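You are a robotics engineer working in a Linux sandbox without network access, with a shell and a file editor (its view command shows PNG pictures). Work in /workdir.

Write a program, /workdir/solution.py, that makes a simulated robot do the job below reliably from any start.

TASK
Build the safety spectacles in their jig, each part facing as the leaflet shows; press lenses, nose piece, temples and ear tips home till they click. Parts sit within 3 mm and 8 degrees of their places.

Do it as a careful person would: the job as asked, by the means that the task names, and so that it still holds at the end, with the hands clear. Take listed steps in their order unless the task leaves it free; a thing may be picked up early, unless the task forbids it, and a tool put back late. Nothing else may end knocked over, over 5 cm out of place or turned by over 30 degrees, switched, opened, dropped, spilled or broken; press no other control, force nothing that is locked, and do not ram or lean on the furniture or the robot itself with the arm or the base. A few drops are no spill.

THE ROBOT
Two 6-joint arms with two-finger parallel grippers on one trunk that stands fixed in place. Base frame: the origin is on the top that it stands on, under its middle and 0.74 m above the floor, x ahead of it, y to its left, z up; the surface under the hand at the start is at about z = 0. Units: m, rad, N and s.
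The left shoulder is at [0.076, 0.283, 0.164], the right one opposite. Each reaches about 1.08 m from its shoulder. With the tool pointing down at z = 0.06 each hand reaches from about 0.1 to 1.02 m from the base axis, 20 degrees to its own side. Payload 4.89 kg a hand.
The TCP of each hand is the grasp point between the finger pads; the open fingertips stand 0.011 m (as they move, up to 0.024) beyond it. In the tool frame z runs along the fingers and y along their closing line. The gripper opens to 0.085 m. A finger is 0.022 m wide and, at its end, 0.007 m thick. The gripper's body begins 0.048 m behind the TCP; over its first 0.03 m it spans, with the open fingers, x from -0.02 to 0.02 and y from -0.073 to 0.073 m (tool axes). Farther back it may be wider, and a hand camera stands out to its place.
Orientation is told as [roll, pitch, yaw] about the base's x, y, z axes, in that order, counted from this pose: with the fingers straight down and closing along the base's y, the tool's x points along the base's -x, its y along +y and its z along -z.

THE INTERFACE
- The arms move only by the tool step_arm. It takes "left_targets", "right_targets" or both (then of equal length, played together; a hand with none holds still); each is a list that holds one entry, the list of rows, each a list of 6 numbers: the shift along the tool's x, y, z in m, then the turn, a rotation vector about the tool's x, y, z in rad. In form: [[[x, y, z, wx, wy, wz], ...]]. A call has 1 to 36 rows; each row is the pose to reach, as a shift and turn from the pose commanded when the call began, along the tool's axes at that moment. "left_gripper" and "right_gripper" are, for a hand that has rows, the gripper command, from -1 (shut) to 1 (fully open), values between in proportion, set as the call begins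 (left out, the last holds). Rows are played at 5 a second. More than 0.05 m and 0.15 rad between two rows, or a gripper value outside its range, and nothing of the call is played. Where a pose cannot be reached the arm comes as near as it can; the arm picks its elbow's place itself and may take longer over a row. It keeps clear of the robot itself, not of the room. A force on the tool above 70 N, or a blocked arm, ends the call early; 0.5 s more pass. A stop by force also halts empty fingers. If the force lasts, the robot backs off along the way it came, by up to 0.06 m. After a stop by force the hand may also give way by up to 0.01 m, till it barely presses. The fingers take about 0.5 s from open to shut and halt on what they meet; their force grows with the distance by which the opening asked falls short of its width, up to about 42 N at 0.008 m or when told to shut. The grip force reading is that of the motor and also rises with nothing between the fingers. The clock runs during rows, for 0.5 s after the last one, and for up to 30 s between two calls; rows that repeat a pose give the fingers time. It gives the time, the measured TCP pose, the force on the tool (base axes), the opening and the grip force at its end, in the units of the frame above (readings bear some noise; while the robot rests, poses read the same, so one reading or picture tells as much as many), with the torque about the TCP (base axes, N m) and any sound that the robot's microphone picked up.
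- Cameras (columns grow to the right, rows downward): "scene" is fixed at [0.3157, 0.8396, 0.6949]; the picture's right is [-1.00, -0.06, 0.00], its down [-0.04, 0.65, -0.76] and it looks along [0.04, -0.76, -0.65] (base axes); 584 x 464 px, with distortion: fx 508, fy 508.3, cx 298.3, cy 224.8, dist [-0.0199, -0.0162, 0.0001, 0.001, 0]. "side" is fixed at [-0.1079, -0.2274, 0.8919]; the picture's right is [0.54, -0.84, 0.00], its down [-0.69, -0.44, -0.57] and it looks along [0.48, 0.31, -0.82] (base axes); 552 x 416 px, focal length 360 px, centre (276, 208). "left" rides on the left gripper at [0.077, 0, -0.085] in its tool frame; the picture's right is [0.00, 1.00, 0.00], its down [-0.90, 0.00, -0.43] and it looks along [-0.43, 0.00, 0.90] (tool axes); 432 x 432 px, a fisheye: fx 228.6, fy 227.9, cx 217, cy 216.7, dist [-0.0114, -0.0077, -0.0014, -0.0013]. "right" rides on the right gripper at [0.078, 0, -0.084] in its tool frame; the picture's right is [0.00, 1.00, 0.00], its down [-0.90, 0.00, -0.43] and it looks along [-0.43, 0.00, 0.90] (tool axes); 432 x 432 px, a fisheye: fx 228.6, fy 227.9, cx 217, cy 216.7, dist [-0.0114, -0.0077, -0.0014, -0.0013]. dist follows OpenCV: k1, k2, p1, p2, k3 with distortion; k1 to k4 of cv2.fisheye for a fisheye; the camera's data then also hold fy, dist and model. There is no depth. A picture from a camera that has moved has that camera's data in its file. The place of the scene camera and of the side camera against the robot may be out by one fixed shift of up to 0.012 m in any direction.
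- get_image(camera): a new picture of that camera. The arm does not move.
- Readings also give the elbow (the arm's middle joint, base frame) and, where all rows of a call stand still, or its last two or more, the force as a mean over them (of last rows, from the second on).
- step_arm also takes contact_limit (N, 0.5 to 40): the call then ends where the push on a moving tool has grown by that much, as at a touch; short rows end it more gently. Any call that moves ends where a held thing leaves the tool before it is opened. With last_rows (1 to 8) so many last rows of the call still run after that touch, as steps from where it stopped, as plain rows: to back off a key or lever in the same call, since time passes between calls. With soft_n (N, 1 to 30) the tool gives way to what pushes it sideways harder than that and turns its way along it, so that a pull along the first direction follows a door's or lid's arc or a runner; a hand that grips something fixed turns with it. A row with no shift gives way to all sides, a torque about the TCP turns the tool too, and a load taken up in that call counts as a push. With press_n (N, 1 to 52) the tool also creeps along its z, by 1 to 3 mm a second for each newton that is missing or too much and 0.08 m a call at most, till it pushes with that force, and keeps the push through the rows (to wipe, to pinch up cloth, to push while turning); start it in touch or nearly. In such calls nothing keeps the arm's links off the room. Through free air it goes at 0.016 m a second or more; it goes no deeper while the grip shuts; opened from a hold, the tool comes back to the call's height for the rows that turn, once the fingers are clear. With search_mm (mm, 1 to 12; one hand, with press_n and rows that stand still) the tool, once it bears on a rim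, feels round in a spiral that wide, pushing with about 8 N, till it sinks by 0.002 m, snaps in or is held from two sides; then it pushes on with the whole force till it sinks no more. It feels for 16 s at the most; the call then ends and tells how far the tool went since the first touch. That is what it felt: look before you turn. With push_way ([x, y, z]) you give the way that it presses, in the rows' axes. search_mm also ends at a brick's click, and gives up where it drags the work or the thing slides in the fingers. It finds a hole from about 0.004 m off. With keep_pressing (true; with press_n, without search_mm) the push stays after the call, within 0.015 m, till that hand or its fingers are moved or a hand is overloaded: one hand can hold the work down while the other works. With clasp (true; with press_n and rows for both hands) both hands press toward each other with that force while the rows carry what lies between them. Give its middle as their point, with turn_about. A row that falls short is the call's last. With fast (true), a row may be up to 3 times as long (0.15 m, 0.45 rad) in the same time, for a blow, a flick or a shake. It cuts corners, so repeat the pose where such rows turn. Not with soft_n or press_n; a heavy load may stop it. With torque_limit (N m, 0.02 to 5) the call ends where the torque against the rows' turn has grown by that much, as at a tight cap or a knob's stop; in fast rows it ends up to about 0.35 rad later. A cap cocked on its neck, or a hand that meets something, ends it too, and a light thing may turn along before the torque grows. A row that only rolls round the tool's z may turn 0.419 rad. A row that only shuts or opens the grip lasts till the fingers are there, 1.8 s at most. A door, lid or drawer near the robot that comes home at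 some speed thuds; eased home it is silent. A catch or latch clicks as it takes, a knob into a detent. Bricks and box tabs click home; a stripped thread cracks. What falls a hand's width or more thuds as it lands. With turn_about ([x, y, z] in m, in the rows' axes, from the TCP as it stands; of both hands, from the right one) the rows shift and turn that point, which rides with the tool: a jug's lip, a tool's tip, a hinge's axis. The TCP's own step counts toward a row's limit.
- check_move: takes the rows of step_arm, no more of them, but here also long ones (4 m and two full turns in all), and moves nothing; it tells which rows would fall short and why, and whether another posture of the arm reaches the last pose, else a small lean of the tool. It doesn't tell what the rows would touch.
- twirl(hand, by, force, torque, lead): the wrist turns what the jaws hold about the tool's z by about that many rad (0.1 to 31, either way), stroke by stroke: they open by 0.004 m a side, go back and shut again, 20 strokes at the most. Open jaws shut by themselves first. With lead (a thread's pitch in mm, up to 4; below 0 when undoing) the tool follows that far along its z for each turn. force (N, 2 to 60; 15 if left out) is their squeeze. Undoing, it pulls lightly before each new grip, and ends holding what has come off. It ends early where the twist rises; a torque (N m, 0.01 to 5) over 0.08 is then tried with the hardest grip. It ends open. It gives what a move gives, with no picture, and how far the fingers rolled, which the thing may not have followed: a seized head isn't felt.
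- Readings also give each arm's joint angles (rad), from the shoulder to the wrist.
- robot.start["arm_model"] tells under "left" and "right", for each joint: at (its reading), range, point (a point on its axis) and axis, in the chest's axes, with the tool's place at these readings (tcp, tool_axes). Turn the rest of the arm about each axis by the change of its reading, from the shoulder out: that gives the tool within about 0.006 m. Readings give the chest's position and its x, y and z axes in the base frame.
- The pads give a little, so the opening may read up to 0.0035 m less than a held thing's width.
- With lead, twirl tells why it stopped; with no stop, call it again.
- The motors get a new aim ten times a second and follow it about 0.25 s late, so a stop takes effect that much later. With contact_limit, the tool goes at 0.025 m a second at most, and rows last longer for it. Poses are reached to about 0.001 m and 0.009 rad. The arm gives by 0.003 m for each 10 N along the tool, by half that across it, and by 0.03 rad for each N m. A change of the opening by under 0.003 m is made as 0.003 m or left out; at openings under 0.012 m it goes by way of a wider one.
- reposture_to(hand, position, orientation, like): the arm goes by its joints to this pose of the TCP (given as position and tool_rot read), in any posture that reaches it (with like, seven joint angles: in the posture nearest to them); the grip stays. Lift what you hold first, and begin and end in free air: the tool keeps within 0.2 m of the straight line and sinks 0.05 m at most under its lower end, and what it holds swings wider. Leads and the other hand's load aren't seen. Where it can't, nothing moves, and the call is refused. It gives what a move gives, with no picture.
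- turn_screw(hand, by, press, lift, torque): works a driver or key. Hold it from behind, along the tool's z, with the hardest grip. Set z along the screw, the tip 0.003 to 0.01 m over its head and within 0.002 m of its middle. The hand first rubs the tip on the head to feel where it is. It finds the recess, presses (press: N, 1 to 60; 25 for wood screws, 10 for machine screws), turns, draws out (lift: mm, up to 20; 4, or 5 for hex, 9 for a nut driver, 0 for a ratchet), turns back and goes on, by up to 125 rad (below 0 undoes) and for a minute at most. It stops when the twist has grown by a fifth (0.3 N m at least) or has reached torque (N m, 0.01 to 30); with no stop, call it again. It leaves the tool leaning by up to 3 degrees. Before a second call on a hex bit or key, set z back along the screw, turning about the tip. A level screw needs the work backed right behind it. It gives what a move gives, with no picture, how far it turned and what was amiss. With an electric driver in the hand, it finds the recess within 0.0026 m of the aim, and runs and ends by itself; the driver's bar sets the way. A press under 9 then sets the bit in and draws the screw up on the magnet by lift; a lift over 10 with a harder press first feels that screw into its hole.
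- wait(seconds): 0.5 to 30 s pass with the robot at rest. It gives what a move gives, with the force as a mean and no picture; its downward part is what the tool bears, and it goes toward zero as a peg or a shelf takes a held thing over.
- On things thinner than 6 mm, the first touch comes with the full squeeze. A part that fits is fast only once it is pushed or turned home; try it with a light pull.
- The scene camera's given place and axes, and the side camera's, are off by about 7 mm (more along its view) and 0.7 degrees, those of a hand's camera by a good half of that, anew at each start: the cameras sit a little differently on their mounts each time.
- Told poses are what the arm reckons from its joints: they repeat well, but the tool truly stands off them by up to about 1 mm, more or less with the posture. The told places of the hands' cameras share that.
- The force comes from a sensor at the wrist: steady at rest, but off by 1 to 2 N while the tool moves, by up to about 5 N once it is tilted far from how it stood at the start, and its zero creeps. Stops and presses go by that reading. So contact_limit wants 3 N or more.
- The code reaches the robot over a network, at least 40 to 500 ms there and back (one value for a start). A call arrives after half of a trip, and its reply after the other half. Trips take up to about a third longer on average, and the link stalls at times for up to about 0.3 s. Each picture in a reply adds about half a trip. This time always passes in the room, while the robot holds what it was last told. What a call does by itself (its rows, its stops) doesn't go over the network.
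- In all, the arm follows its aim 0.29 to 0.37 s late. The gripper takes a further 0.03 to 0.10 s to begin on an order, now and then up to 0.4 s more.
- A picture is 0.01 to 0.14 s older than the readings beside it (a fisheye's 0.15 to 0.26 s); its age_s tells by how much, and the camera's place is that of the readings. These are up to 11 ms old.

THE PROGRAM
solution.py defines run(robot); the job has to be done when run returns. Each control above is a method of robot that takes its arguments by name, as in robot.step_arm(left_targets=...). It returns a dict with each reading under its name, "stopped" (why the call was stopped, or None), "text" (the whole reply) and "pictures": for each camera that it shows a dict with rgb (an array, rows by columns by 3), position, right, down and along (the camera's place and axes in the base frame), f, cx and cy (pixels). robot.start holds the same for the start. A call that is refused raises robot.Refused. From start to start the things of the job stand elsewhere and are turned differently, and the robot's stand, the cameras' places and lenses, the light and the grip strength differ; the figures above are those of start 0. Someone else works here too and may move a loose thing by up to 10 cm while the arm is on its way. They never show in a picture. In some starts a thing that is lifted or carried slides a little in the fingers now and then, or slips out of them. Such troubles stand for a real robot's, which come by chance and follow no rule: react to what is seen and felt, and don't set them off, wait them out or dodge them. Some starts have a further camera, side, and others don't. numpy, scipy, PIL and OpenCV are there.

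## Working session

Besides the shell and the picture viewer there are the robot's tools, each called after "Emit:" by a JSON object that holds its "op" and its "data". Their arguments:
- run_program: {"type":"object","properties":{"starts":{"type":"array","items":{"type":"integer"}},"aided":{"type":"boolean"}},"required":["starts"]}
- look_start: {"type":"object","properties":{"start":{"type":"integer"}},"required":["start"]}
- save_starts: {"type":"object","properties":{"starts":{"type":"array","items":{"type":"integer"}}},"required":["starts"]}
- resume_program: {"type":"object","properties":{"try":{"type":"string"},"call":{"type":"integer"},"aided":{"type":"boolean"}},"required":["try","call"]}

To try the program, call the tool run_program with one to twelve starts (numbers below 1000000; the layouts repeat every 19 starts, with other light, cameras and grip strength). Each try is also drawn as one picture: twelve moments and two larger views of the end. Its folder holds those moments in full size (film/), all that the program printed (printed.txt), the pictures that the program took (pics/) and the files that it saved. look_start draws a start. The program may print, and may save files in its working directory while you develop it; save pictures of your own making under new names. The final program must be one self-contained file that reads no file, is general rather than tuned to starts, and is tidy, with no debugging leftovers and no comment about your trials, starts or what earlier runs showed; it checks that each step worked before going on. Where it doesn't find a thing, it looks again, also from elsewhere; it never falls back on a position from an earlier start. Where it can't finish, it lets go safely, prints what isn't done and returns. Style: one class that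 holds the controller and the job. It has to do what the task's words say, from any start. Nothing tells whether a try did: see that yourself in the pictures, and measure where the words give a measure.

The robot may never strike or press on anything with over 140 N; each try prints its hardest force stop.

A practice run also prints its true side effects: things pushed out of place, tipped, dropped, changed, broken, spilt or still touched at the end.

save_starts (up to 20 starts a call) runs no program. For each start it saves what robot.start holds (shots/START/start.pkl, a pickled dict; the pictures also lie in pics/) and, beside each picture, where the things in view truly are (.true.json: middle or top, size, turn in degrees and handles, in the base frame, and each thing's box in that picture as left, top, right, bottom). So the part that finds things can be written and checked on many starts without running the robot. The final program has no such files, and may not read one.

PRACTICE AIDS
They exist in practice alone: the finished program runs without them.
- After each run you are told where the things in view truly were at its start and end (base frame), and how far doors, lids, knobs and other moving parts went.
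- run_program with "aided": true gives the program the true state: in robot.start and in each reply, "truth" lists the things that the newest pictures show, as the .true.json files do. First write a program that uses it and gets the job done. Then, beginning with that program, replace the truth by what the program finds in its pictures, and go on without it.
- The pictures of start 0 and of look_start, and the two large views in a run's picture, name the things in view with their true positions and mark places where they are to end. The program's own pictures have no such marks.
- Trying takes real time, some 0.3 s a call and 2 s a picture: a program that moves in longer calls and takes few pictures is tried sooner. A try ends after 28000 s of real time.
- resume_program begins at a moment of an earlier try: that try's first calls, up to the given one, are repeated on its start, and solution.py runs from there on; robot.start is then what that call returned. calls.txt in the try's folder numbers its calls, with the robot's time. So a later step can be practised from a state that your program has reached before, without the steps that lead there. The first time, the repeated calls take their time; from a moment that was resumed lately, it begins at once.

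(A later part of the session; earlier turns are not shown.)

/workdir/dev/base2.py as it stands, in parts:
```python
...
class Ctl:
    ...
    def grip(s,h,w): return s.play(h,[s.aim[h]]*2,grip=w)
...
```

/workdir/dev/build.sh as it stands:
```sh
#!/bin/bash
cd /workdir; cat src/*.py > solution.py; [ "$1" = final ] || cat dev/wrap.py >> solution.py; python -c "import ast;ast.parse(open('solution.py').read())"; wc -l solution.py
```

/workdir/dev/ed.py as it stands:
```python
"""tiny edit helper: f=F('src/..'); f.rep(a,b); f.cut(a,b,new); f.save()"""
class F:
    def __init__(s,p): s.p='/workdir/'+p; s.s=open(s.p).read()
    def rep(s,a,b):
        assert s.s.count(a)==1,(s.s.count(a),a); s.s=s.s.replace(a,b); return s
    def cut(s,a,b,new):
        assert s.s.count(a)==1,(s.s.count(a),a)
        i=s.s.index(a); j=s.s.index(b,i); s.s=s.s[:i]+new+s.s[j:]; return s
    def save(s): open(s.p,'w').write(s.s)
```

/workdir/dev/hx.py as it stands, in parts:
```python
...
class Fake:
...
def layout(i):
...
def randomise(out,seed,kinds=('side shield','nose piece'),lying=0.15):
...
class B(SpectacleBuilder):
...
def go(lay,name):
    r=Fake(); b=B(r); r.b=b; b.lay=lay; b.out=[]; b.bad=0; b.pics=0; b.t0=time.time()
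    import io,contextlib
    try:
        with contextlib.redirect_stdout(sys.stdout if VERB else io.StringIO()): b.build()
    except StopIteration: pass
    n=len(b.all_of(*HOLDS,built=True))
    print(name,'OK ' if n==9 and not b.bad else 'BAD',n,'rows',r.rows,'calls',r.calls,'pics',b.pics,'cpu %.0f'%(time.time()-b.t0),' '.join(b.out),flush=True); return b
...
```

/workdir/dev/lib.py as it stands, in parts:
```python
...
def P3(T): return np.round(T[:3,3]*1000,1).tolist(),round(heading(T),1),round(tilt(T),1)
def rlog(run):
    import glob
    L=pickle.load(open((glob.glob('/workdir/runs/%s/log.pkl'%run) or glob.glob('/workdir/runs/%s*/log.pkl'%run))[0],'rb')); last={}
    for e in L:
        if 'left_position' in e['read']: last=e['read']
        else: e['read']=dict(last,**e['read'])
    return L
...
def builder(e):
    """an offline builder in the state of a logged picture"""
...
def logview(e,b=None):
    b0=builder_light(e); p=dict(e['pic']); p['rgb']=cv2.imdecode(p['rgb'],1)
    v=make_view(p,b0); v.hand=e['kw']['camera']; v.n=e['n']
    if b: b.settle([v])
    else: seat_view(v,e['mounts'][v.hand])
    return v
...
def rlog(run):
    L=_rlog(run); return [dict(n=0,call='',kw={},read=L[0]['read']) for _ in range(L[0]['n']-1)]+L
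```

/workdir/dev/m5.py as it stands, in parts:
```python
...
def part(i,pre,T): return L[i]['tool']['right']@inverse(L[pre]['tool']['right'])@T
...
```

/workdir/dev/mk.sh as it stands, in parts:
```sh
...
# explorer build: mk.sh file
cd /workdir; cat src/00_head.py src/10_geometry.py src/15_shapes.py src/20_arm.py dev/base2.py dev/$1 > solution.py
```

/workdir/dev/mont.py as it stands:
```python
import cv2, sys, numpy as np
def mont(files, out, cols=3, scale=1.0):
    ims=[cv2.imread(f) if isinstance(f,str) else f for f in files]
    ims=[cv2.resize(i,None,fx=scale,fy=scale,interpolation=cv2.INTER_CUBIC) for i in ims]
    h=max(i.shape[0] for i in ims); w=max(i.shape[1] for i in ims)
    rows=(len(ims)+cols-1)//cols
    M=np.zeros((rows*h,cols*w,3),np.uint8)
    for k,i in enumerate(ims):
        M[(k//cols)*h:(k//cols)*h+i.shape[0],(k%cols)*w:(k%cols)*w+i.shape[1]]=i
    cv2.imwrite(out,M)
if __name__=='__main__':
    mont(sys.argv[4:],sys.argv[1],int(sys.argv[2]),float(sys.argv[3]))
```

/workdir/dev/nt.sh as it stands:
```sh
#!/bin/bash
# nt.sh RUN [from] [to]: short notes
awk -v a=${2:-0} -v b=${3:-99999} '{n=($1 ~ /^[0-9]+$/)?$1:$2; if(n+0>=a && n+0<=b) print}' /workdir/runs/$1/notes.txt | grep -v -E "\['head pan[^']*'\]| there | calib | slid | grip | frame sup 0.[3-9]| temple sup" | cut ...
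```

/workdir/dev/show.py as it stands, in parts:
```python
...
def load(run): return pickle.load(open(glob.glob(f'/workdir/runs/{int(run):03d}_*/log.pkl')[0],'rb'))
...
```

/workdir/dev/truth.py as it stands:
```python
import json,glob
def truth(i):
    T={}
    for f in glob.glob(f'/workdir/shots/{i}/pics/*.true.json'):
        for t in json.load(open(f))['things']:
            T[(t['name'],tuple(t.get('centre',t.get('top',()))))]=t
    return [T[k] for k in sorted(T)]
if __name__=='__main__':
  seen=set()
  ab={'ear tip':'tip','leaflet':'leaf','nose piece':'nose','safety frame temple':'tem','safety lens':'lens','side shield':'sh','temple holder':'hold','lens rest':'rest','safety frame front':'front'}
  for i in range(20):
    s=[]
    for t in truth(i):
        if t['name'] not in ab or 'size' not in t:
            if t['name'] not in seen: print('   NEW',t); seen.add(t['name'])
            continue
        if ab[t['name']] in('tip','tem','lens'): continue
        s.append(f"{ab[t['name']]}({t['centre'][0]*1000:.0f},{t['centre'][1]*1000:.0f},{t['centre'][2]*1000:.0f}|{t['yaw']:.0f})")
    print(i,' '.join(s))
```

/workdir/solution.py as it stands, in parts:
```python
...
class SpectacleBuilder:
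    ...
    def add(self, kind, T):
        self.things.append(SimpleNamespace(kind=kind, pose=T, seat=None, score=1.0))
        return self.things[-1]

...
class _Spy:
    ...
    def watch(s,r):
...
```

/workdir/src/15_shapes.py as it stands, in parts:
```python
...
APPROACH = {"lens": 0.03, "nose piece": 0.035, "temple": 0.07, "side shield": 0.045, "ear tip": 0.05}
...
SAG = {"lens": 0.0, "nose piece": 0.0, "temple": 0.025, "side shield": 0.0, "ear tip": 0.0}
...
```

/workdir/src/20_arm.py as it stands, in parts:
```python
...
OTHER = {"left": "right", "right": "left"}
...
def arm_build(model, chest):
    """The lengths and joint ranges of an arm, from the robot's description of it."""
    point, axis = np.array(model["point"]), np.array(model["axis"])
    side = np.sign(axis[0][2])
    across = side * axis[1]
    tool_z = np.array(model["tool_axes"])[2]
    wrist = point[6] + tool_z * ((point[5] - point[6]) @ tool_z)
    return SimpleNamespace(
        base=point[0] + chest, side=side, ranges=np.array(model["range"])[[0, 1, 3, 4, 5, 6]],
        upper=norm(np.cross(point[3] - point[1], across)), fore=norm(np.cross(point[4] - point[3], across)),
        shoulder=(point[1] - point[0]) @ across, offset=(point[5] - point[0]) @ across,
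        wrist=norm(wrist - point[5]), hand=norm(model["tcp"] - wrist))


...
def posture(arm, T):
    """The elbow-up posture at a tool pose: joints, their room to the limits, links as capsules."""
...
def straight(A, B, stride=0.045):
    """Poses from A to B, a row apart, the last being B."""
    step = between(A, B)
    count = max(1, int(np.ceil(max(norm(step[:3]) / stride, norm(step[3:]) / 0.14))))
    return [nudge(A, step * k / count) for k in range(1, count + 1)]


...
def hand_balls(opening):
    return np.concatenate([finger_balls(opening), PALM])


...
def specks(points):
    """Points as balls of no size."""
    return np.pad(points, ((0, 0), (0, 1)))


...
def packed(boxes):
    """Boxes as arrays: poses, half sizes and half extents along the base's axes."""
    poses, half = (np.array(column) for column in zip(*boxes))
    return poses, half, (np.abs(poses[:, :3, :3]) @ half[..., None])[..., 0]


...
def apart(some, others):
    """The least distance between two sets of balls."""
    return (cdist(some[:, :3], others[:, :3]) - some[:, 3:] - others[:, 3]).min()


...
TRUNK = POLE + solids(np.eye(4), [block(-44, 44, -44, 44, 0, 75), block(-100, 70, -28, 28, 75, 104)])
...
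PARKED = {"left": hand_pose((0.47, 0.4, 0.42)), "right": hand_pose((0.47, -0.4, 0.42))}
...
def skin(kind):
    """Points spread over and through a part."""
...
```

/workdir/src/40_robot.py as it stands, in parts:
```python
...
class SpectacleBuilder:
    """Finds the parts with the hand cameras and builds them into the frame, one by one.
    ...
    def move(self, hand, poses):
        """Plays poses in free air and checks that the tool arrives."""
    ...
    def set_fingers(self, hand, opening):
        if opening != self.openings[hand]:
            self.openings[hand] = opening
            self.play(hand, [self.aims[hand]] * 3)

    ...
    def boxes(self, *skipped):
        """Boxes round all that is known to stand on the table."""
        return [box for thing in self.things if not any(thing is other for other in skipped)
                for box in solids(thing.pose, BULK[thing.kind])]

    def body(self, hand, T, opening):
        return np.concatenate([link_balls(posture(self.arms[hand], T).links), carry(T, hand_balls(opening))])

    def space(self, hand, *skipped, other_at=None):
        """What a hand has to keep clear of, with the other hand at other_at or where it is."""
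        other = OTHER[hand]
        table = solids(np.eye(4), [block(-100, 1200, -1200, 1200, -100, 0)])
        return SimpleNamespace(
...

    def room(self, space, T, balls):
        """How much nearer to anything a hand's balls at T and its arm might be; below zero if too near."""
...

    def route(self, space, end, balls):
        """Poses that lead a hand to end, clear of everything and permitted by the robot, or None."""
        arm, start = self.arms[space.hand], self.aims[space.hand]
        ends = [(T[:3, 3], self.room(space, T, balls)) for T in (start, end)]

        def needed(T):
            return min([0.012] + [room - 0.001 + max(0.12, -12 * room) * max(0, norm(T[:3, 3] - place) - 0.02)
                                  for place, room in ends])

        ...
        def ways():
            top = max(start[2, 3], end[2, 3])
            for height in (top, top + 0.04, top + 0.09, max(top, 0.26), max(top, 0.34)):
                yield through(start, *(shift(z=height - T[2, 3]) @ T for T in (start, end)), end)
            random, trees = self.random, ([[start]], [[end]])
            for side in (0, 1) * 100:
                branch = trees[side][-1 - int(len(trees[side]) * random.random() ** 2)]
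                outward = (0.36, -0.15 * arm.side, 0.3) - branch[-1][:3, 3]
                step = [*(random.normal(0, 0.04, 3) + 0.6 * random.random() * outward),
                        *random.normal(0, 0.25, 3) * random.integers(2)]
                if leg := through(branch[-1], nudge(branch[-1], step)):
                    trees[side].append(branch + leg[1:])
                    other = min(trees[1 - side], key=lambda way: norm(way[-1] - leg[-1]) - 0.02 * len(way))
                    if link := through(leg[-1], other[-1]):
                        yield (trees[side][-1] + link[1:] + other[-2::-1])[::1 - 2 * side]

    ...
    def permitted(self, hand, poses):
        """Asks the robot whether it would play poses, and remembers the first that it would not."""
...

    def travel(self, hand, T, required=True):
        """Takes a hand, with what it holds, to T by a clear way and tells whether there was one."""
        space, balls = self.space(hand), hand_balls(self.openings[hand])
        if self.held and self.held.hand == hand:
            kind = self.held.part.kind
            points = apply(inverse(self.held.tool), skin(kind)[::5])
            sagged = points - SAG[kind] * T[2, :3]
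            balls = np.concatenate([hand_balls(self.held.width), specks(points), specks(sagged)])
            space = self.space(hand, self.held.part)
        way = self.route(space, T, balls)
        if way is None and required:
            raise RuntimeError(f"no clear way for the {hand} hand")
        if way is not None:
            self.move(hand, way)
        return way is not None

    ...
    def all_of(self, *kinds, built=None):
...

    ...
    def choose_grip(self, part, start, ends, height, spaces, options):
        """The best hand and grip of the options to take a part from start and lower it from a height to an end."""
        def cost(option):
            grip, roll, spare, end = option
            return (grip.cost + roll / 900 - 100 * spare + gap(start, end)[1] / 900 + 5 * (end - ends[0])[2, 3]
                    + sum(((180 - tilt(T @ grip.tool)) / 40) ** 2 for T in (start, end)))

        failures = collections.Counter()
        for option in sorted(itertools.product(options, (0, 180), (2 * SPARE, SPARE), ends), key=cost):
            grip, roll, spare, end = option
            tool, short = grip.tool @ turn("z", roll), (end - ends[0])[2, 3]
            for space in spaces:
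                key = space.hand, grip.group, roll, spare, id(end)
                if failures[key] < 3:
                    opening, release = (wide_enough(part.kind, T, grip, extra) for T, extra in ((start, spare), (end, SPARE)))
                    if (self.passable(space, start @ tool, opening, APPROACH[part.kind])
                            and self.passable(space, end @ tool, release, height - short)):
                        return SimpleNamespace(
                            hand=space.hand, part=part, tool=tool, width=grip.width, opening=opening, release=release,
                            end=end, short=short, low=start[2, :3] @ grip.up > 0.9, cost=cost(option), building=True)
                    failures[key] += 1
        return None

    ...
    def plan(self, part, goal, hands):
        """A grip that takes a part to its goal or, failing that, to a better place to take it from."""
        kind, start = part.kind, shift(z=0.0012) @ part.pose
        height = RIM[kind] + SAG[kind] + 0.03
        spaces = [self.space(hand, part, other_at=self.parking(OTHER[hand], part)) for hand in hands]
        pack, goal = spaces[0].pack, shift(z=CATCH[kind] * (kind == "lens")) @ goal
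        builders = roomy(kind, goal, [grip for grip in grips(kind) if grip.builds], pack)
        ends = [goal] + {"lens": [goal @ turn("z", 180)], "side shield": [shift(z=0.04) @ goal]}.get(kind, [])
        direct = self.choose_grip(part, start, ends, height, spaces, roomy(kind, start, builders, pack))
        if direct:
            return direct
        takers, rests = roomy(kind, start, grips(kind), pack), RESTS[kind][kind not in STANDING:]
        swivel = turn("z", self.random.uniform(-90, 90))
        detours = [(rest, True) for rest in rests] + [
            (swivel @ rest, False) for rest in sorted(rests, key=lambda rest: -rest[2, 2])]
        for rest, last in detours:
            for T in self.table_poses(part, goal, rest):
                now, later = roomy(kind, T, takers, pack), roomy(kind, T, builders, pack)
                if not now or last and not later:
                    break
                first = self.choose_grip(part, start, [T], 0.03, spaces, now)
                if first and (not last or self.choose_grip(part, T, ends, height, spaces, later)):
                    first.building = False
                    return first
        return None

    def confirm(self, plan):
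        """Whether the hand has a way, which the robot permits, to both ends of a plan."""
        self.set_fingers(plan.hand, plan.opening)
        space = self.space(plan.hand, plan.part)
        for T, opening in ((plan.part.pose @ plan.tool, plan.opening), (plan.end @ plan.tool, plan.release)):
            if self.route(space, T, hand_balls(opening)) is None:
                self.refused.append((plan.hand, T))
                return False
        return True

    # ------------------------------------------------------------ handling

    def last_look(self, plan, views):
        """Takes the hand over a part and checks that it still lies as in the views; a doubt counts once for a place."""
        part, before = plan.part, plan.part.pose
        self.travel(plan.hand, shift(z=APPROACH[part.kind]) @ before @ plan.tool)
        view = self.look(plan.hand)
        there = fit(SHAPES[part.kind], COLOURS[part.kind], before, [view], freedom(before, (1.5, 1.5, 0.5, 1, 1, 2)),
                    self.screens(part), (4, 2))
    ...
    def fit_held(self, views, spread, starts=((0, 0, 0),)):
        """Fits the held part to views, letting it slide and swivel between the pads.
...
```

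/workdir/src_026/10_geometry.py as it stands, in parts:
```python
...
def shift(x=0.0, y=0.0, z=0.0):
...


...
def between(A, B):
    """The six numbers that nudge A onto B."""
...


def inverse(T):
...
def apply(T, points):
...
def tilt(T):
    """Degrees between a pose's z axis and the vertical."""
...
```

```bash
cd /workdir/dev; python - <<'E'
from ed import F
F('src/20_arm.py').rep('''    """The least distance between two sets of balls."""
    return (cdist(some[:, :3], others[:, :3]) - some[:, 3:] - others[:, 3]).min()
''','''    """The least distance between two sets of balls, up to 0.07."""
    low, high = some[:, :3].min(0) - 0.12, some[:, :3].max(0) + 0.12
    others = others[((others[:, :3] + others[:, 3:] > low) & (others[:, :3] - others[:, 3:] < high)).all(1)]
    return ((cdist(some[:, :3], others[:, :3]) - some[:, 3:]).min(0) - others[:, 3]).min(initial=0.07)
''').save()
F('src/40_robot.py').rep('''        return SimpleNamespace(
            hand=hand, pack=packed(table + TRUNK + self.clutter + self.boxes(*skipped)),
            other=self.body(other, self.aims[other] if other_at is None else other_at, self.openings[other]))
''','''        body = self.body(other, self.aims[other] if other_at is None else other_at, self.openings[other])
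        return SimpleNamespace(hand=hand, pack=packed(table + TRUNK + self.clutter + self.boxes(*skipped)),
                               other=np.concatenate([body[body[:, 3] > 0.005], body[::23]]))
''').save()
E
export OMP_NUM_THREADS=1 OPENBLAS_NUM_THREADS=1; V=1 python hx.py 11 | cut -c1-200; grep -n "" /workdir/runs/026_start11/notes.txt | grep -E "plan|####" | cut -c1-160
```

```text
    lens:l0/0 ([239.0, 265.0, 21.3], np.float64(-106.0), np.float64(0.0)) 2.9
    lens:l0/0 ([215.0, 179.0, 21.3], np.float64(-106.0), np.float64(0.0)) 4.5
    nose:l0/15 ([146.2, 26.6, 5.9], np.float64(-8.0), np.float64(15.0)) 5.9
    temp:r0/0 ([309.0, -170.0, 11.5], np.float64(-90.0), np.float64(0.0)) 8.9
    temp:r0/0 ([237.0, -170.0, 11.5], np.float64(-90.0), np.float64(0.0)) 10.6
    side:l0/0^ ([388.4, -209.2, -0.3], np.float64(-96.0), np.float64(0.0)) 24.5
    ####no grip takes the side shield to its seat None 114.8
side shield: no grip takes the side shield to its seat
    side:l30/30 ([168.9, -310.1, -0.3], np.float64(-31.0), np.float64(0.0)) 127.5
    ear :r0/0 ([309.4, -290.0, 12.5], np.float64(-90.0), np.float64(0.0)) 130.7
    ear :l15/15 ([237.4, -290.0, 12.5], np.float64(-90.0), np.float64(0.0)) 134.2
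the spectacles are built
11 BAD 9 rows 2775 calls 445 pics 103 cpu 134 lens:l0/0 lens:l0/0 nose:l0/15 temp:r0/0 temp:r0/0 side:l0/0^ ####no grip takes the side shield to its seat side:l30/30 ear :r0/0 ear :l15/15
7: 94 plan lens right lean 0/0 w 33.7 open 48 cost -0.5 score 1.00  err [-0.7, -0.1, 0.0] y-179 t0 
17: 134 plan lens left lean 0/0 w 33.7 open 48 cost -0.5 score 0.98  err [-0.6, -0.5, -0.8] y-179 t0 
27: 178 plan nose piece left lean 0/15 w 12.4 open 26 cost -0.6 score 0.95  err [-0.5, 0.5, 0.5] y0 t0 
37: 225 plan temple right lean 0/0 w 3.9 open 18 cost -1.4 score 0.86  err [-1.3, -0.4, -0.1] y0 t0 
51: 271 plan temple right lean 0/0 w 3.9 open 18 cost -1.4 score 0.93  err [-1.5, -0.5, -0.5] y0 t0 
63: 311 plan side shield right lean 0/0 w 9.1 open 23 cost -1.2 score 0.92  err [-1.3, -0.2, 0.2] y0 t0 
75: 362 plan side shield left lean 30/30 w 9.1 open 23 cost 0.9 score 0.90  err [-0.8, 0.3, -0.3] y0 t0 
86: 411 plan ear tip right lean 0/0 w 9.0 open 23 cost -1.4 score 1.07  err [-1.5, -0.6, -0.6] y0 t0 
96: 450 plan ear tip left lean 14/14 w 9.0 open 23 cost -1.1 score 1.07  err [-1.3, 0.3, -0.8] y0 t0 
```

```bash
cd /workdir/dev; export OMP_NUM_THREADS=1 OPENBLAS_NUM_THREADS=1; cat > rt.py <<'E'
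"""collect failed routes from harness layouts into /tmp/routes.pkl"""
import sys,pickle,os,copy
args=sys.argv[1:]; sys.argv=['x']
import hx
from hx import *
F=[]
_r=SpectacleBuilder.route
def route(s,space,end,balls):
    t=time.time(); w=_r(s,space,end,balls); dt=time.time()-t
    if dt>0.6:
        print('  route',space.hand,'ok' if w else 'FAIL','%.1fs'%dt,P3(s.aims[space.hand])[0],'->',P3(end)[0],'lean %d'%(180-tilt(end)),'room %.1f %.1f'%(s.room(space,s.aims[space.hand],balls)*1000,s.room(space,end,balls)*1000),'other',P3(s.aims[OTHER[space.hand]])[0],flush=True)
        F.append((dict(s.aims),space,end,balls,w is not None))
    return w
hx.B.route=route
for a in args:
    if a[0]=='r': go(randomise(layout(int(a[1:])%19),int(a[1:])),a)
    else: go(layout(int(a)),a)
pickle.dump(F,open('/tmp/routes_%s.pkl'%args[0],'wb'))
E
(python rt.py 11 > /tmp/h1 2>&1 & python rt.py 4 > /tmp/h2 2>&1; wait); cat /tmp/h1 /tmp/h2 | cut -c1-170
```

```text
11 BAD 9 rows 2775 calls 445 pics 103 cpu 130 lens:l0/0 lens:l0/0 nose:l0/15 temp:r0/0 temp:r0/0 side:l0/0^ ####no grip takes the side shield to its seat side:l30/30 ear 
4 OK  9 rows 2829 calls 408 pics 82 cpu 124 lens:r0/0 lens:r0/0 nose:l15/0 temp:l0/0 temp:r0/0 side:r15/14(VIA) side:l30/59(VIA) side:l0/0^ side:l0/0^ ear :r0/0 ear :l0/0
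```

```bash
cd /workdir/dev; export OMP_NUM_THREADS=1 OPENBLAS_NUM_THREADS=1; python - <<'E'
from lib import *
import hx
for a in ('11','4'):
    F=pickle.load(open('/tmp/routes_%s.pkl'%a,'rb')); r=hx.Fake(); b=hx.B(r)
    for aims,space,end,balls,ok in F:
        h=space.hand
        print(a,h,ok,P3(aims[h])[0],'%d'%(180-tilt(aims[h])),'->',P3(end)[0],'lean %d'%(180-tilt(end)),'room %.1f %.1f'%(b.room(space,aims[h],balls)*1000,b.room(space,end,balls)*1000),'other',P3(aims[OTHER[h]])[0],np.round(posture(b.arms[h],end).joints,1))
E
```

```text
11 right False [388.4, -208.0, 71.9] 32 -> [259.0, 66.5, 106.8] lean 0 room 14.0 5.8 other [470.0, 400.0, 420.0] [0.9 0.2 2.  2.2 1.6 0.9]
11 left True [367.1, -202.3, 71.9] 32 -> [259.0, 66.5, 106.8] lean 0 room 14.0 5.8 other [470.0, -400.0, 420.0] [ 0.7 -0.1  2.3  2.2  1.6 -0.7]
11 left False [163.0, -247.2, 142.6] 32 -> [264.0, -66.5, 106.2] lean 15 room 14.0 5.8 other [300.0, -100.0, 550.0] [0.8 0.3 1.9 2.  1.4 2.3]
11 left False [163.0, -247.2, 142.6] 32 -> [263.9, -66.5, 67.0] lean 30 room 14.0 5.7 other [300.0, -100.0, 550.0] [ 0.8  0.4  1.8  1.8  1.2 -0.7]
11 right False [126.6, -256.9, 142.6] 32 -> [263.9, -66.5, 67.0] lean 30 room 14.0 5.7 other [470.0, 400.0, 420.0] [0.5 0.2 2.1 1.8 1.3 0.5]
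11 right False [126.6, -256.9, 142.6] 32 -> [263.9, -66.5, 67.0] lean 30 room 14.0 5.7 other [470.0, 400.0, 420.0] [ 0.5  0.2  2.1  1.8  1.3 -2.7]
11 left False [163.0, -247.2, 142.6] 32 -> [263.9, -66.5, 67.0] lean 30 room 14.0 5.7 other [300.0, -100.0, 550.0] [0.8 0.4 1.8 1.8 1.2 2.5]
11 left False [163.0, -247.2, 142.6] 32 -> [263.9, -66.5, 107.0] lean 30 room 14.0 5.8 other [300.0, -100.0, 550.0] [ 0.8  0.3  1.8  1.7  1.2 -0.7]
11 right False [126.6, -256.9, 142.6] 32 -> [263.9, -66.5, 107.0] lean 30 room 14.0 5.8 other [470.0, 400.0, 420.0] [0.5 0.1 2.1 1.7 1.3 0.5]
11 right False [126.6, -256.9, 142.6] 32 -> [263.9, -66.5, 107.0] lean 30 room 14.0 5.8 other [470.0, 400.0, 420.0] [ 0.5  0.1  2.1  1.7  1.3 -2.7]
11 left False [163.0, -247.2, 142.6] 32 -> [263.9, -66.5, 107.0] lean 30 room 14.0 5.8 other [300.0, -100.0, 550.0] [0.8 0.3 1.8 1.7 1.2 2.5]
11 left False [163.0, -247.2, 142.6] 32 -> [264.0, -66.5, 106.2] lean 15 room 14.0 5.8 other [300.0, -100.0, 550.0] [0.8 0.3 1.9 2.  1.4 2.3]
11 left True [163.0, -247.2, 142.6] 32 -> [263.9, -66.5, 67.0] lean 30 room 14.0 5.7 other [300.0, -100.0, 550.0] [ 0.8  0.4  1.8  1.8  1.2 -0.7]
4 right True [470.0, -400.0, 420.0] 0 -> [259.0, 421.8, 61.2] lean 4 room 14.0 14.0 other [300.0, 100.0, 550.0] [ 1.2  1.1  0.5  1.6  1.6 -0.4]
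4 right True [149.9, 241.9, 53.3] 15 -> [350.7, 146.2, 32.1] lean 14 room 12.6 6.7 other [300.0, 100.0, 550.0] [ 1.   0.5  1.8  2.5  1.8 -2.3]
4 right True [170.7, 216.0, 74.1] 14 -> [350.7, 146.2, 59.1] lean 15 room 8.4 14.0 other [300.0, 100.0, 550.0] [ 1.   0.5  1.8  2.5  1.8 -2.3]
4 right False [260.3, -147.9, 71.9] 32 -> [209.0, 33.5, 110.3] lean 0 room 14.0 5.8 other [470.0, 400.0, 420.0] [1.  0.1 2.1 2.2 1.6 1. ]
4 left True [256.1, -132.3, 71.9] 32 -> [209.0, 33.5, 110.3] lean 0 room 14.0 5.8 other [470.0, -400.0, 420.0] [ 0.9 -0.   2.3  2.2  1.6 -0.9]
4 left True [163.1, -221.3, 88.9] 32 -> [173.0, -215.6, 88.9] lean 32 room 14.0 14.0 other [300.0, -100.0, 550.0] [ 1.3  0.8  1.1  1.3  1.7 -2.9]
```

```bash
cd /workdir/dev; export OMP_NUM_THREADS=1 OPENBLAS_NUM_THREADS=1; python - <<'E'
from ed import F
f=F('src/40_robot.py')
f.cut('    def confirm(self','    # ------------------------------------------------------------ handling','''    def confirm(self, plan):
        """Whether the hand has a way, which the robot permits, to both ends of a plan."""
        self.set_fingers(plan.hand, plan.opening)
        space = self.space(plan.hand, plan.part)
        for T, opening, height in ((plan.part.pose @ plan.tool, plan.opening, APPROACH[plan.part.kind]),
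                                   (plan.end @ plan.tool, plan.release, plan.height)):
            way = self.route(space, shift(z=height) @ T, hand_balls(opening))
            if way is None or not self.permitted(plan.hand, way + straight(way[-1], T)):
                self.refused.append((plan.hand, T))
                return False
        return True

''')
f.rep('''end=end, short=short, low=start[2, :3] @ grip.up > 0.9, cost=cost(option), building=True)''','''end=end, short=short, height=height - short, low=start[2, :3] @ grip.up > 0.9,
                            cost=cost(option), building=True)''')
f.rep('def route(self, space, end, balls):','def route(self, space, end, balls, effort=100):').rep('(0, 1) * 100','(0, 1) * effort')
f.rep('way = self.route(space, T, balls)','way = self.route(space, T, balls, 600 if required else 100)')
f.save()
E
./nt.sh 026_start4 440 520; python - <<'E'
from lib import *
L=rlog('026_start4')
for n in range(476,492):
    e=L[n-1]; print(n,e['call'],e.get('where'),np.round(np.array(e['read']['right_position'])*1000),np.round(np.array(e['read']['left_position'])*1000))
E
```

```text
 469 plan side shield right lean 0/0 w 37.6 open 45 cost 1.4 score 0.90 VIA TABLE err [0.2, -2.2, -0.8] y91 t0 
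  482 lifted sup 0.89 n 113 moved [-0.3, -0.6, -1.0, 4.9, -4.1, 0.0] err [-1.0, -1.7, -0.9] y95 t-1 
  482 behind sup 0.89 n 113 moved [-0.6, -1.4, -1.9, -16.9, 9.2, -0.1] err [-1.4, -2.4, -2.3] y-95 t1 
  482 trouble #### no clear way for the right hand 
  489 trouble #### no clear way for the right hand 
  490 trouble #### no clear way for the right hand 
476 get_image ['run', 'build', 'do_step', 'pick', 'look'] [166. 224.  69.] [302. 102. 550.]
477 step_arm None [166. 223.  63.] [301. 102. 550.]
478 step_arm None [166. 224.  26.] [302. 102. 550.]
479 step_arm None [166. 224.  24.] [302. 102. 550.]
480 step_arm None [166. 223.  24.] [301. 102. 550.]
481 step_arm None [166. 223.  59.] [301. 102. 550.]
482 get_image ['run', 'build', 'do_step', 'lift', 'look'] [166. 223.  59.] [301. 102. 550.]
483 check_move None [166. 223.  59.] [301. 102. 550.]
484 step_arm None [166. 224.  53.] [302. 102. 550.]
485 step_arm None [166. 224.  29.] [302. 102. 550.]
486 step_arm None [166. 224.  24.] [302. 102. 550.]
487 step_arm None [166. 224.  24.] [302. 102. 550.]
488 step_arm None [166. 223.  69.] [302. 102. 550.]
489 step_arm None [166. 223.  69.] [302. 101. 559.]
490 step_arm None [166. 223.  69.] [301. 102. 569.]
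491 step_arm None [166. 223.  69.] [301. 102. 579.]
```

```bash
cd /workdir/dev; export OMP_NUM_THREADS=1 OPENBLAS_NUM_THREADS=1; python - <<'E'
from ed import F
f=F('src/40_robot.py')
f.rep('def route(self, space, end, balls, effort=100):','def route(self, space, end, balls, margin=0.012):').rep('(0, 1) * effort','(0, 1) * 100').rep('return min([0.012] + [room','return min([margin] + [room')
f.rep('''        way = self.route(space, T, balls, 600 if required else 100)
        if way is None and required:
            raise RuntimeError(f"no clear way for the {hand} hand")
        if way is not None:
            self.move(hand, way)
        return way is not None
''','''        for margin in (0.012, 0.008, 0.005, 0.003, 0.003) if required else (0.012,):
            if way := self.route(space, T, balls, margin):
                self.move(hand, way)
                return True
        if required:
            raise RuntimeError(f"no clear way for the {hand} hand")
        return False
''')
f.save()
E
python - <<'E'
from lib import *
L=rlog('026_start4'); b=builder(L[481]); b.held=None
h='right'; sp=b.space(h,*b.all_of('side shield',built=False)); balls=hand_balls(.045)
print(b.room(sp,b.aims[h],balls))
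for m in (.012,.008,.005,.003):
    for k in range(3):
        t=time.time(); w=b.route(sp,PARKED[h],balls,m); print(m,w and len(w),'%.1f'%(time.time()-t))
T=b.aims[h]
for d in [(0,0,.02),(0,0,.05),(0,0,.1),(.03,0,0),(.06,0,0),(.1,0,0),(.15,0,0),(.03,-.03,0),(.06,-.06,.02),(.1,-.1,.04),(0,-.05,0),(.1,0,.05),(.15,-.1,.1)]: print(d,round(b.room(sp,shift(*d)@T,balls)*1000,1))
E
```

```text
0.008335260040040825
0.012 71 9.2
0.012 None 10.5
0.012 80 4.0
0.008 76 2.1
0.008 55 1.6
0.008 None 8.3
0.005 50 3.0
0.005 76 10.1
0.005 78 2.8
0.003 54 4.4
0.003 47 0.9
0.003 72 2.6
(0, 0, 0.02) 8.5
(0, 0, 0.05) 11.6
(0, 0, 0.1) 11.6
(0.03, 0, 0) 2.9
(0.06, 0, 0) -5.5
(0.1, 0, 0) -50.0
(0.15, 0, 0) -50.0
(0.03, -0.03, 0) -15.0
(0.06, -0.06, 0.02) -50.0
(0.1, -0.1, 0.04) -50.0
(0, -0.05, 0) -5.8
(0.1, 0, 0.05) -50.0
(0.15, -0.1, 0.1) -3.3
```

```bash
cd /workdir/dev; export OMP_NUM_THREADS=1 OPENBLAS_NUM_THREADS=1; (timeout 560 python hx.py 0 4 5 6 7 11 d0 d1 d2 d3 > /tmp/h1 2>&1 & timeout 560 python hx.py 13 15 10 12 d6 d10 d14 d7 d11 d4 > /tmp/h2 2>&1; wait); cat /tmp/h1 /tmp/h2 | cut -c1-260
```

```text
0 OK  9 rows 2030 calls 336 pics 71 cpu 28 lens:l0/0 lens:l0/0 nose:l15/0 temp:l0/0 temp:l0/0 side:l0/0^ side:r0/0^ ear :l0/0 ear :r0/0
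4 OK  9 rows 2638 calls 408 pics 79 cpu 110 lens:r0/0 lens:r0/0 nose:l15/0 temp:l0/0 temp:r0/0 side:r15/14(VIA) side:l30/59(VIA) side:l0/0^ side:r0/0^ ear :r0/0 ear :l0/0
5 OK  9 rows 2432 calls 402 pics 79 cpu 47 lens:l0/0 lens:r0/0 nose:l15/0 temp:r0/0 temp:r0/0 side:r0/0(VIA) side:r30/59(VIA) side:l0/0^ side:l15/15^ ear :r0/0 ear :l0/0
6 OK  9 rows 2240 calls 386 pics 82 cpu 38 lens:l0/0 lens:l0/0 nose:l15/0 temp:r0/0 temp:r0/0 side:l0/0^ side:r0/0(VIA) side:r30/59(VIA) side:r0/0^ ear :r0/0 ear :r0/0
7 OK  9 rows 2150 calls 344 pics 71 cpu 27 lens:l0/0 lens:l0/0 nose:r15/0 temp:l0/0 temp:r0/0 side:l0/0^ side:r0/0^ ear :r0/0 ear :r0/0
11 OK  9 rows 1941 calls 334 pics 71 cpu 28 lens:l0/0 lens:l0/0 nose:l0/15 temp:r0/0 temp:r0/0 side:r0/0^ side:l15/15^ ear :r0/0 ear :l15/15
d0 OK  9 rows 2625 calls 425 pics 83 cpu 69 lens:r0/0(VIA) lens:l44/45(VIA) lens:l0/0 lens:r45/45(VIA) lens:r59/30 nose:l15/0 temp:l0/0 temp:l0/0 side:l0/0^ side:r0/0^ ear :l0/0 ear :r0/0
d1 OK  9 rows 2160 calls 364 pics 75 cpu 30 lens:l0/0 lens:l0/0 nose:r45/45(VIA) nose:r0/0 temp:r0/0 temp:r0/0 side:l0/0^ side:l0/0^ ear :r0/0 ear :r0/0
d2 BAD 3 rows 1227 calls 210 pics 47 cpu 16 lens:l0/0 lens:l0/0 nose:l15/0 temp:l0/0(VIA) ####no clear way for the left hand temp:l0/0(VIA) ####no clear way for the left hand
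d3 OK  9 rows 1993 calls 337 pics 71 cpu 28 lens:l0/0 lens:l0/0 nose:l15/0 temp:r0/0 temp:r0/0 side:l0/0^ side:l15/15^ ear :l44/45 ear :r44/45
13 OK  9 rows 2092 calls 344 pics 71 cpu 30 lens:l0/0 lens:l0/0 nose:l15/0 temp:l0/0 temp:r0/0 side:l0/0^ side:r0/0^ ear :l0/0 ear :r0/0
15 OK  9 rows 2080 calls 341 pics 71 cpu 29 lens:l0/0 lens:l0/0 nose:l15/0 temp:r0/0 temp:r0/0 side:l0/0^ side:r0/0^ ear :l45/45 ear :l15/15
10 OK  9 rows 2135 calls 362 pics 75 cpu 33 lens:l0/0 lens:l0/0 nose:l15/0 temp:l0/0 temp:r0/0 side:l30/59(VIA) side:l0/0^ side:r0/0^ ear :r0/0 ear :r0/0
12 OK  9 rows 2140 calls 366 pics 75 cpu 32 lens:l0/0 lens:l0/0 nose:l0/15 temp:r0/0 temp:r0/0 side:r0/0^ side:r30/30(VIA) side:l0/0^ ear :l0/0 ear :r0/0
d6 OK  9 rows 2584 calls 443 pics 90 cpu 165 lens:l0/0 lens:l0/0 nose:l15/0 temp:l30/59 temp:l44/45 side:l0/0^ side:r0/0(VIA) side:r0/0(VIA) side:l0/0(VIA) side:l30/59(VIA) side:l0/0^ ear :r0/0 ear :r0/0
d10 OK  9 rows 2353 calls 391 pics 79 cpu 36 lens:l0/0 lens:l0/0 nose:l15/0 temp:l30/59 temp:r0/0(VIA) temp:r44/45 side:l30/59(VIA) side:l0/0^ side:r0/0^ ear :r0/0 ear :r0/0
d14 OK  9 rows 2089 calls 345 pics 71 cpu 29 lens:l0/0 lens:l0/0 nose:l15/0 temp:l14/74 temp:r44/45 side:l0/0^ side:r0/0^ ear :l0/0 ear :l15/15
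d7 OK  9 rows 2383 calls 381 pics 75 cpu 30 lens:l0/0 lens:l0/0 nose:r15/0 temp:l0/0 temp:r0/0 side:l0/0^ side:r0/0^ ear :l0/0(VIA) ear :l44/45 ear :l44/45
d11 OK  9 rows 2149 calls 368 pics 75 cpu 31 lens:l0/0 lens:l0/0 nose:l0/15 temp:r0/0 temp:r0/0 side:r0/0^ side:l15/15^ ear :l44/45 ear :r30/30(VIA) ear :l30/59
d4 OK  9 rows 2767 calls 446 pics 87 cpu 112 lens:l30/59(VIA) lens:l0/0 lens:l44/45(VIA) lens:l0/0 nose:l15/0 temp:l0/0 temp:r0/0 side:r15/14(VIA) side:l30/59(VIA) side:l0/0^ side:r0/0^ ear :r0/0 ear :l0/0
```

```bash
cd /workdir/dev; export OMP_NUM_THREADS=1 OPENBLAS_NUM_THREADS=1; python - <<'E'
import sys; sys.argv=['x']
import hx
from hx import *
_t=SpectacleBuilder.travel
def travel(s,hand,T,required=True):
    try: return _t(s,hand,T,required)
    except RuntimeError:
        p=s.held; sp=s.space(hand,p.part); pts=apply(inverse(p.tool),skin(p.part.kind))
        print('FAIL',P3(s.aims[hand]),P3(T),[round(1000*s.room(sp,X,b),1) for X in (s.aims[hand],T) for b in (hand_balls(p.width),specks(pts),specks(pts-.025*T[2,:3]))],P3(p.part.pose),P3(p.end),[(t.kind,P3(t.pose)) for t in s.things if t.kind in('holder','frame','lens rest')],file=sys.stderr); raise
hx.B.travel=travel
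go(randomise(layout(2),2,('temple',),1.),'d2')
E
```

```text
d2 BAD 3 rows 1227 calls 210 pics 47 cpu 17 lens:l0/0 lens:l0/0 nose:l15/0 temp:l0/0(VIA) ####no clear way for the left hand temp:l0/0(VIA) ####no clear way for the left handFAIL ([114.1, 78.2, 92.0], np.float64(-66.9), np.float64(180.0)) ([462.5, -342.5, 77.0], np.float64(90.0), np.float64(180.0)) [np.float64(4.8), np.float64(4.8), np.float64(4.8), np.float64(-7.3), np.float64(-7.3), np.float64(-7.3)] ([155.7, -12.8, 2.3], np.float64(113.1), np.float64(90.0)) ([460.0, -242.5, 2.3], np.float64(-90.0), np.float64(90.0)) [('frame', ([250.0, 50.0, 26.0], np.float64(-90.0), np.float64(0.0))), ('lens rest', ([307.1, 276.7, 0.0], np.float64(-94.0), np.float64(0.0))), ('holder', ([280.1, -190.5, 0.0], np.float64(-87.0), np.float64(0.0)))]
FAIL ([114.1, 78.2, 92.0], np.float64(-66.9), np.float64(180.0)) ([462.5, -342.5, 77.0], np.float64(90.0), np.float64(180.0)) [np.float64(4.8), np.float64(4.8), np.float64(4.8), np.float64(-7.3), np.float64(-7.3), np.float64(-7.3)] ([155.7, -12.8, 2.3], np.float64(113.1), np.float64(90.0)) ([460.0, -242.5, 2.3], np.float64(-90.0), np.float64(90.0)) [('frame', ([250.0, 50.0, 26.0], np.float64(-90.0), np.float64(0.0))), ('lens rest', ([307.1, 276.7, 0.0], np.float64(-94.0), np.float64(0.0))), ('holder', ([280.1, -190.5, 0.0], np.float64(-87.0), np.float64(0.0)))]
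```

```bash
cd /workdir/dev; python - <<'E'
from ed import F
f=F('src/40_robot.py')
f.rep('self.choose_grip(part, start, [T], 0.03, spaces, now)','self.choose_grip(part, start, [T], 0.03 + SAG[kind], spaces, now)')
f.save()
E
export OMP_NUM_THREADS=1 OPENBLAS_NUM_THREADS=1; timeout 300 python hx.py d2 | cut -c1-250; ./build.sh; cat > smoke.py <<'E'
"""offline smoke test of watch/line_up/fit_held on logged pictures"""
from lib import *
for run,n in (('026_start5',228),('026_start6',265),('026_start9',289),('026_start11',237)):
    L=rlog(run); e=L[n-1]; b=builder(e); v=logview(e,b)
    t=time.time(); f=b.fit_held([v],(4,5),itertools.product((0,),range(-8,33,8),range(-24,25,8)))
    print(run,f.support,f.count,np.round(between(b.held.part.pose,f.pose)*1000,1),'%.1fs'%(time.time()-t))
E
python smoke.py
```

```text
d2 OK  9 rows 2443 calls 394 pics 79 cpu 38 lens:l0/0 lens:l0/0 nose:l15/0 temp:r0/0(VIA) temp:r30/59 temp:l0/0(VIA) temp:r44/45 side:l0/0^ side:l0/0^ ear :r0/0 ear :r0/0
1954 solution.py
026_start5 0.8428368880292849 96 [ -1.    0.6 -18.1   1.2  -3.9   0.1] 0.7s
026_start6 0.8513419575811851 84 [   9.4    1.3  -22.     1.2 -102.    -0.2] 0.6s
026_start9 0.8438469982762478 92 [   9.5   -1.     0.4    0.5 -146.2   -0.2] 0.6s
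026_start11 0.8097912498821193 101 [-3.9 -0.5 -3.9  0.  82.4 -0.2] 0.4s
```

```bash
cd /workdir/dev; cat > xwatch.py <<'E'

_lu=SpectacleBuilder.line_up; _W=set()
def _line_up(self,seat):
    k=self.held.part.kind
    if k not in _W and int(self.robot.start['left_position'][0]*1e4)%2: _W.add(k); self.watch(seat)
    return _lu(self,seat)
SpectacleBuilder.line_up=_line_up
E
./build.sh; cat xwatch.py >> ../solution.py
```

```text
1954 solution.py
```

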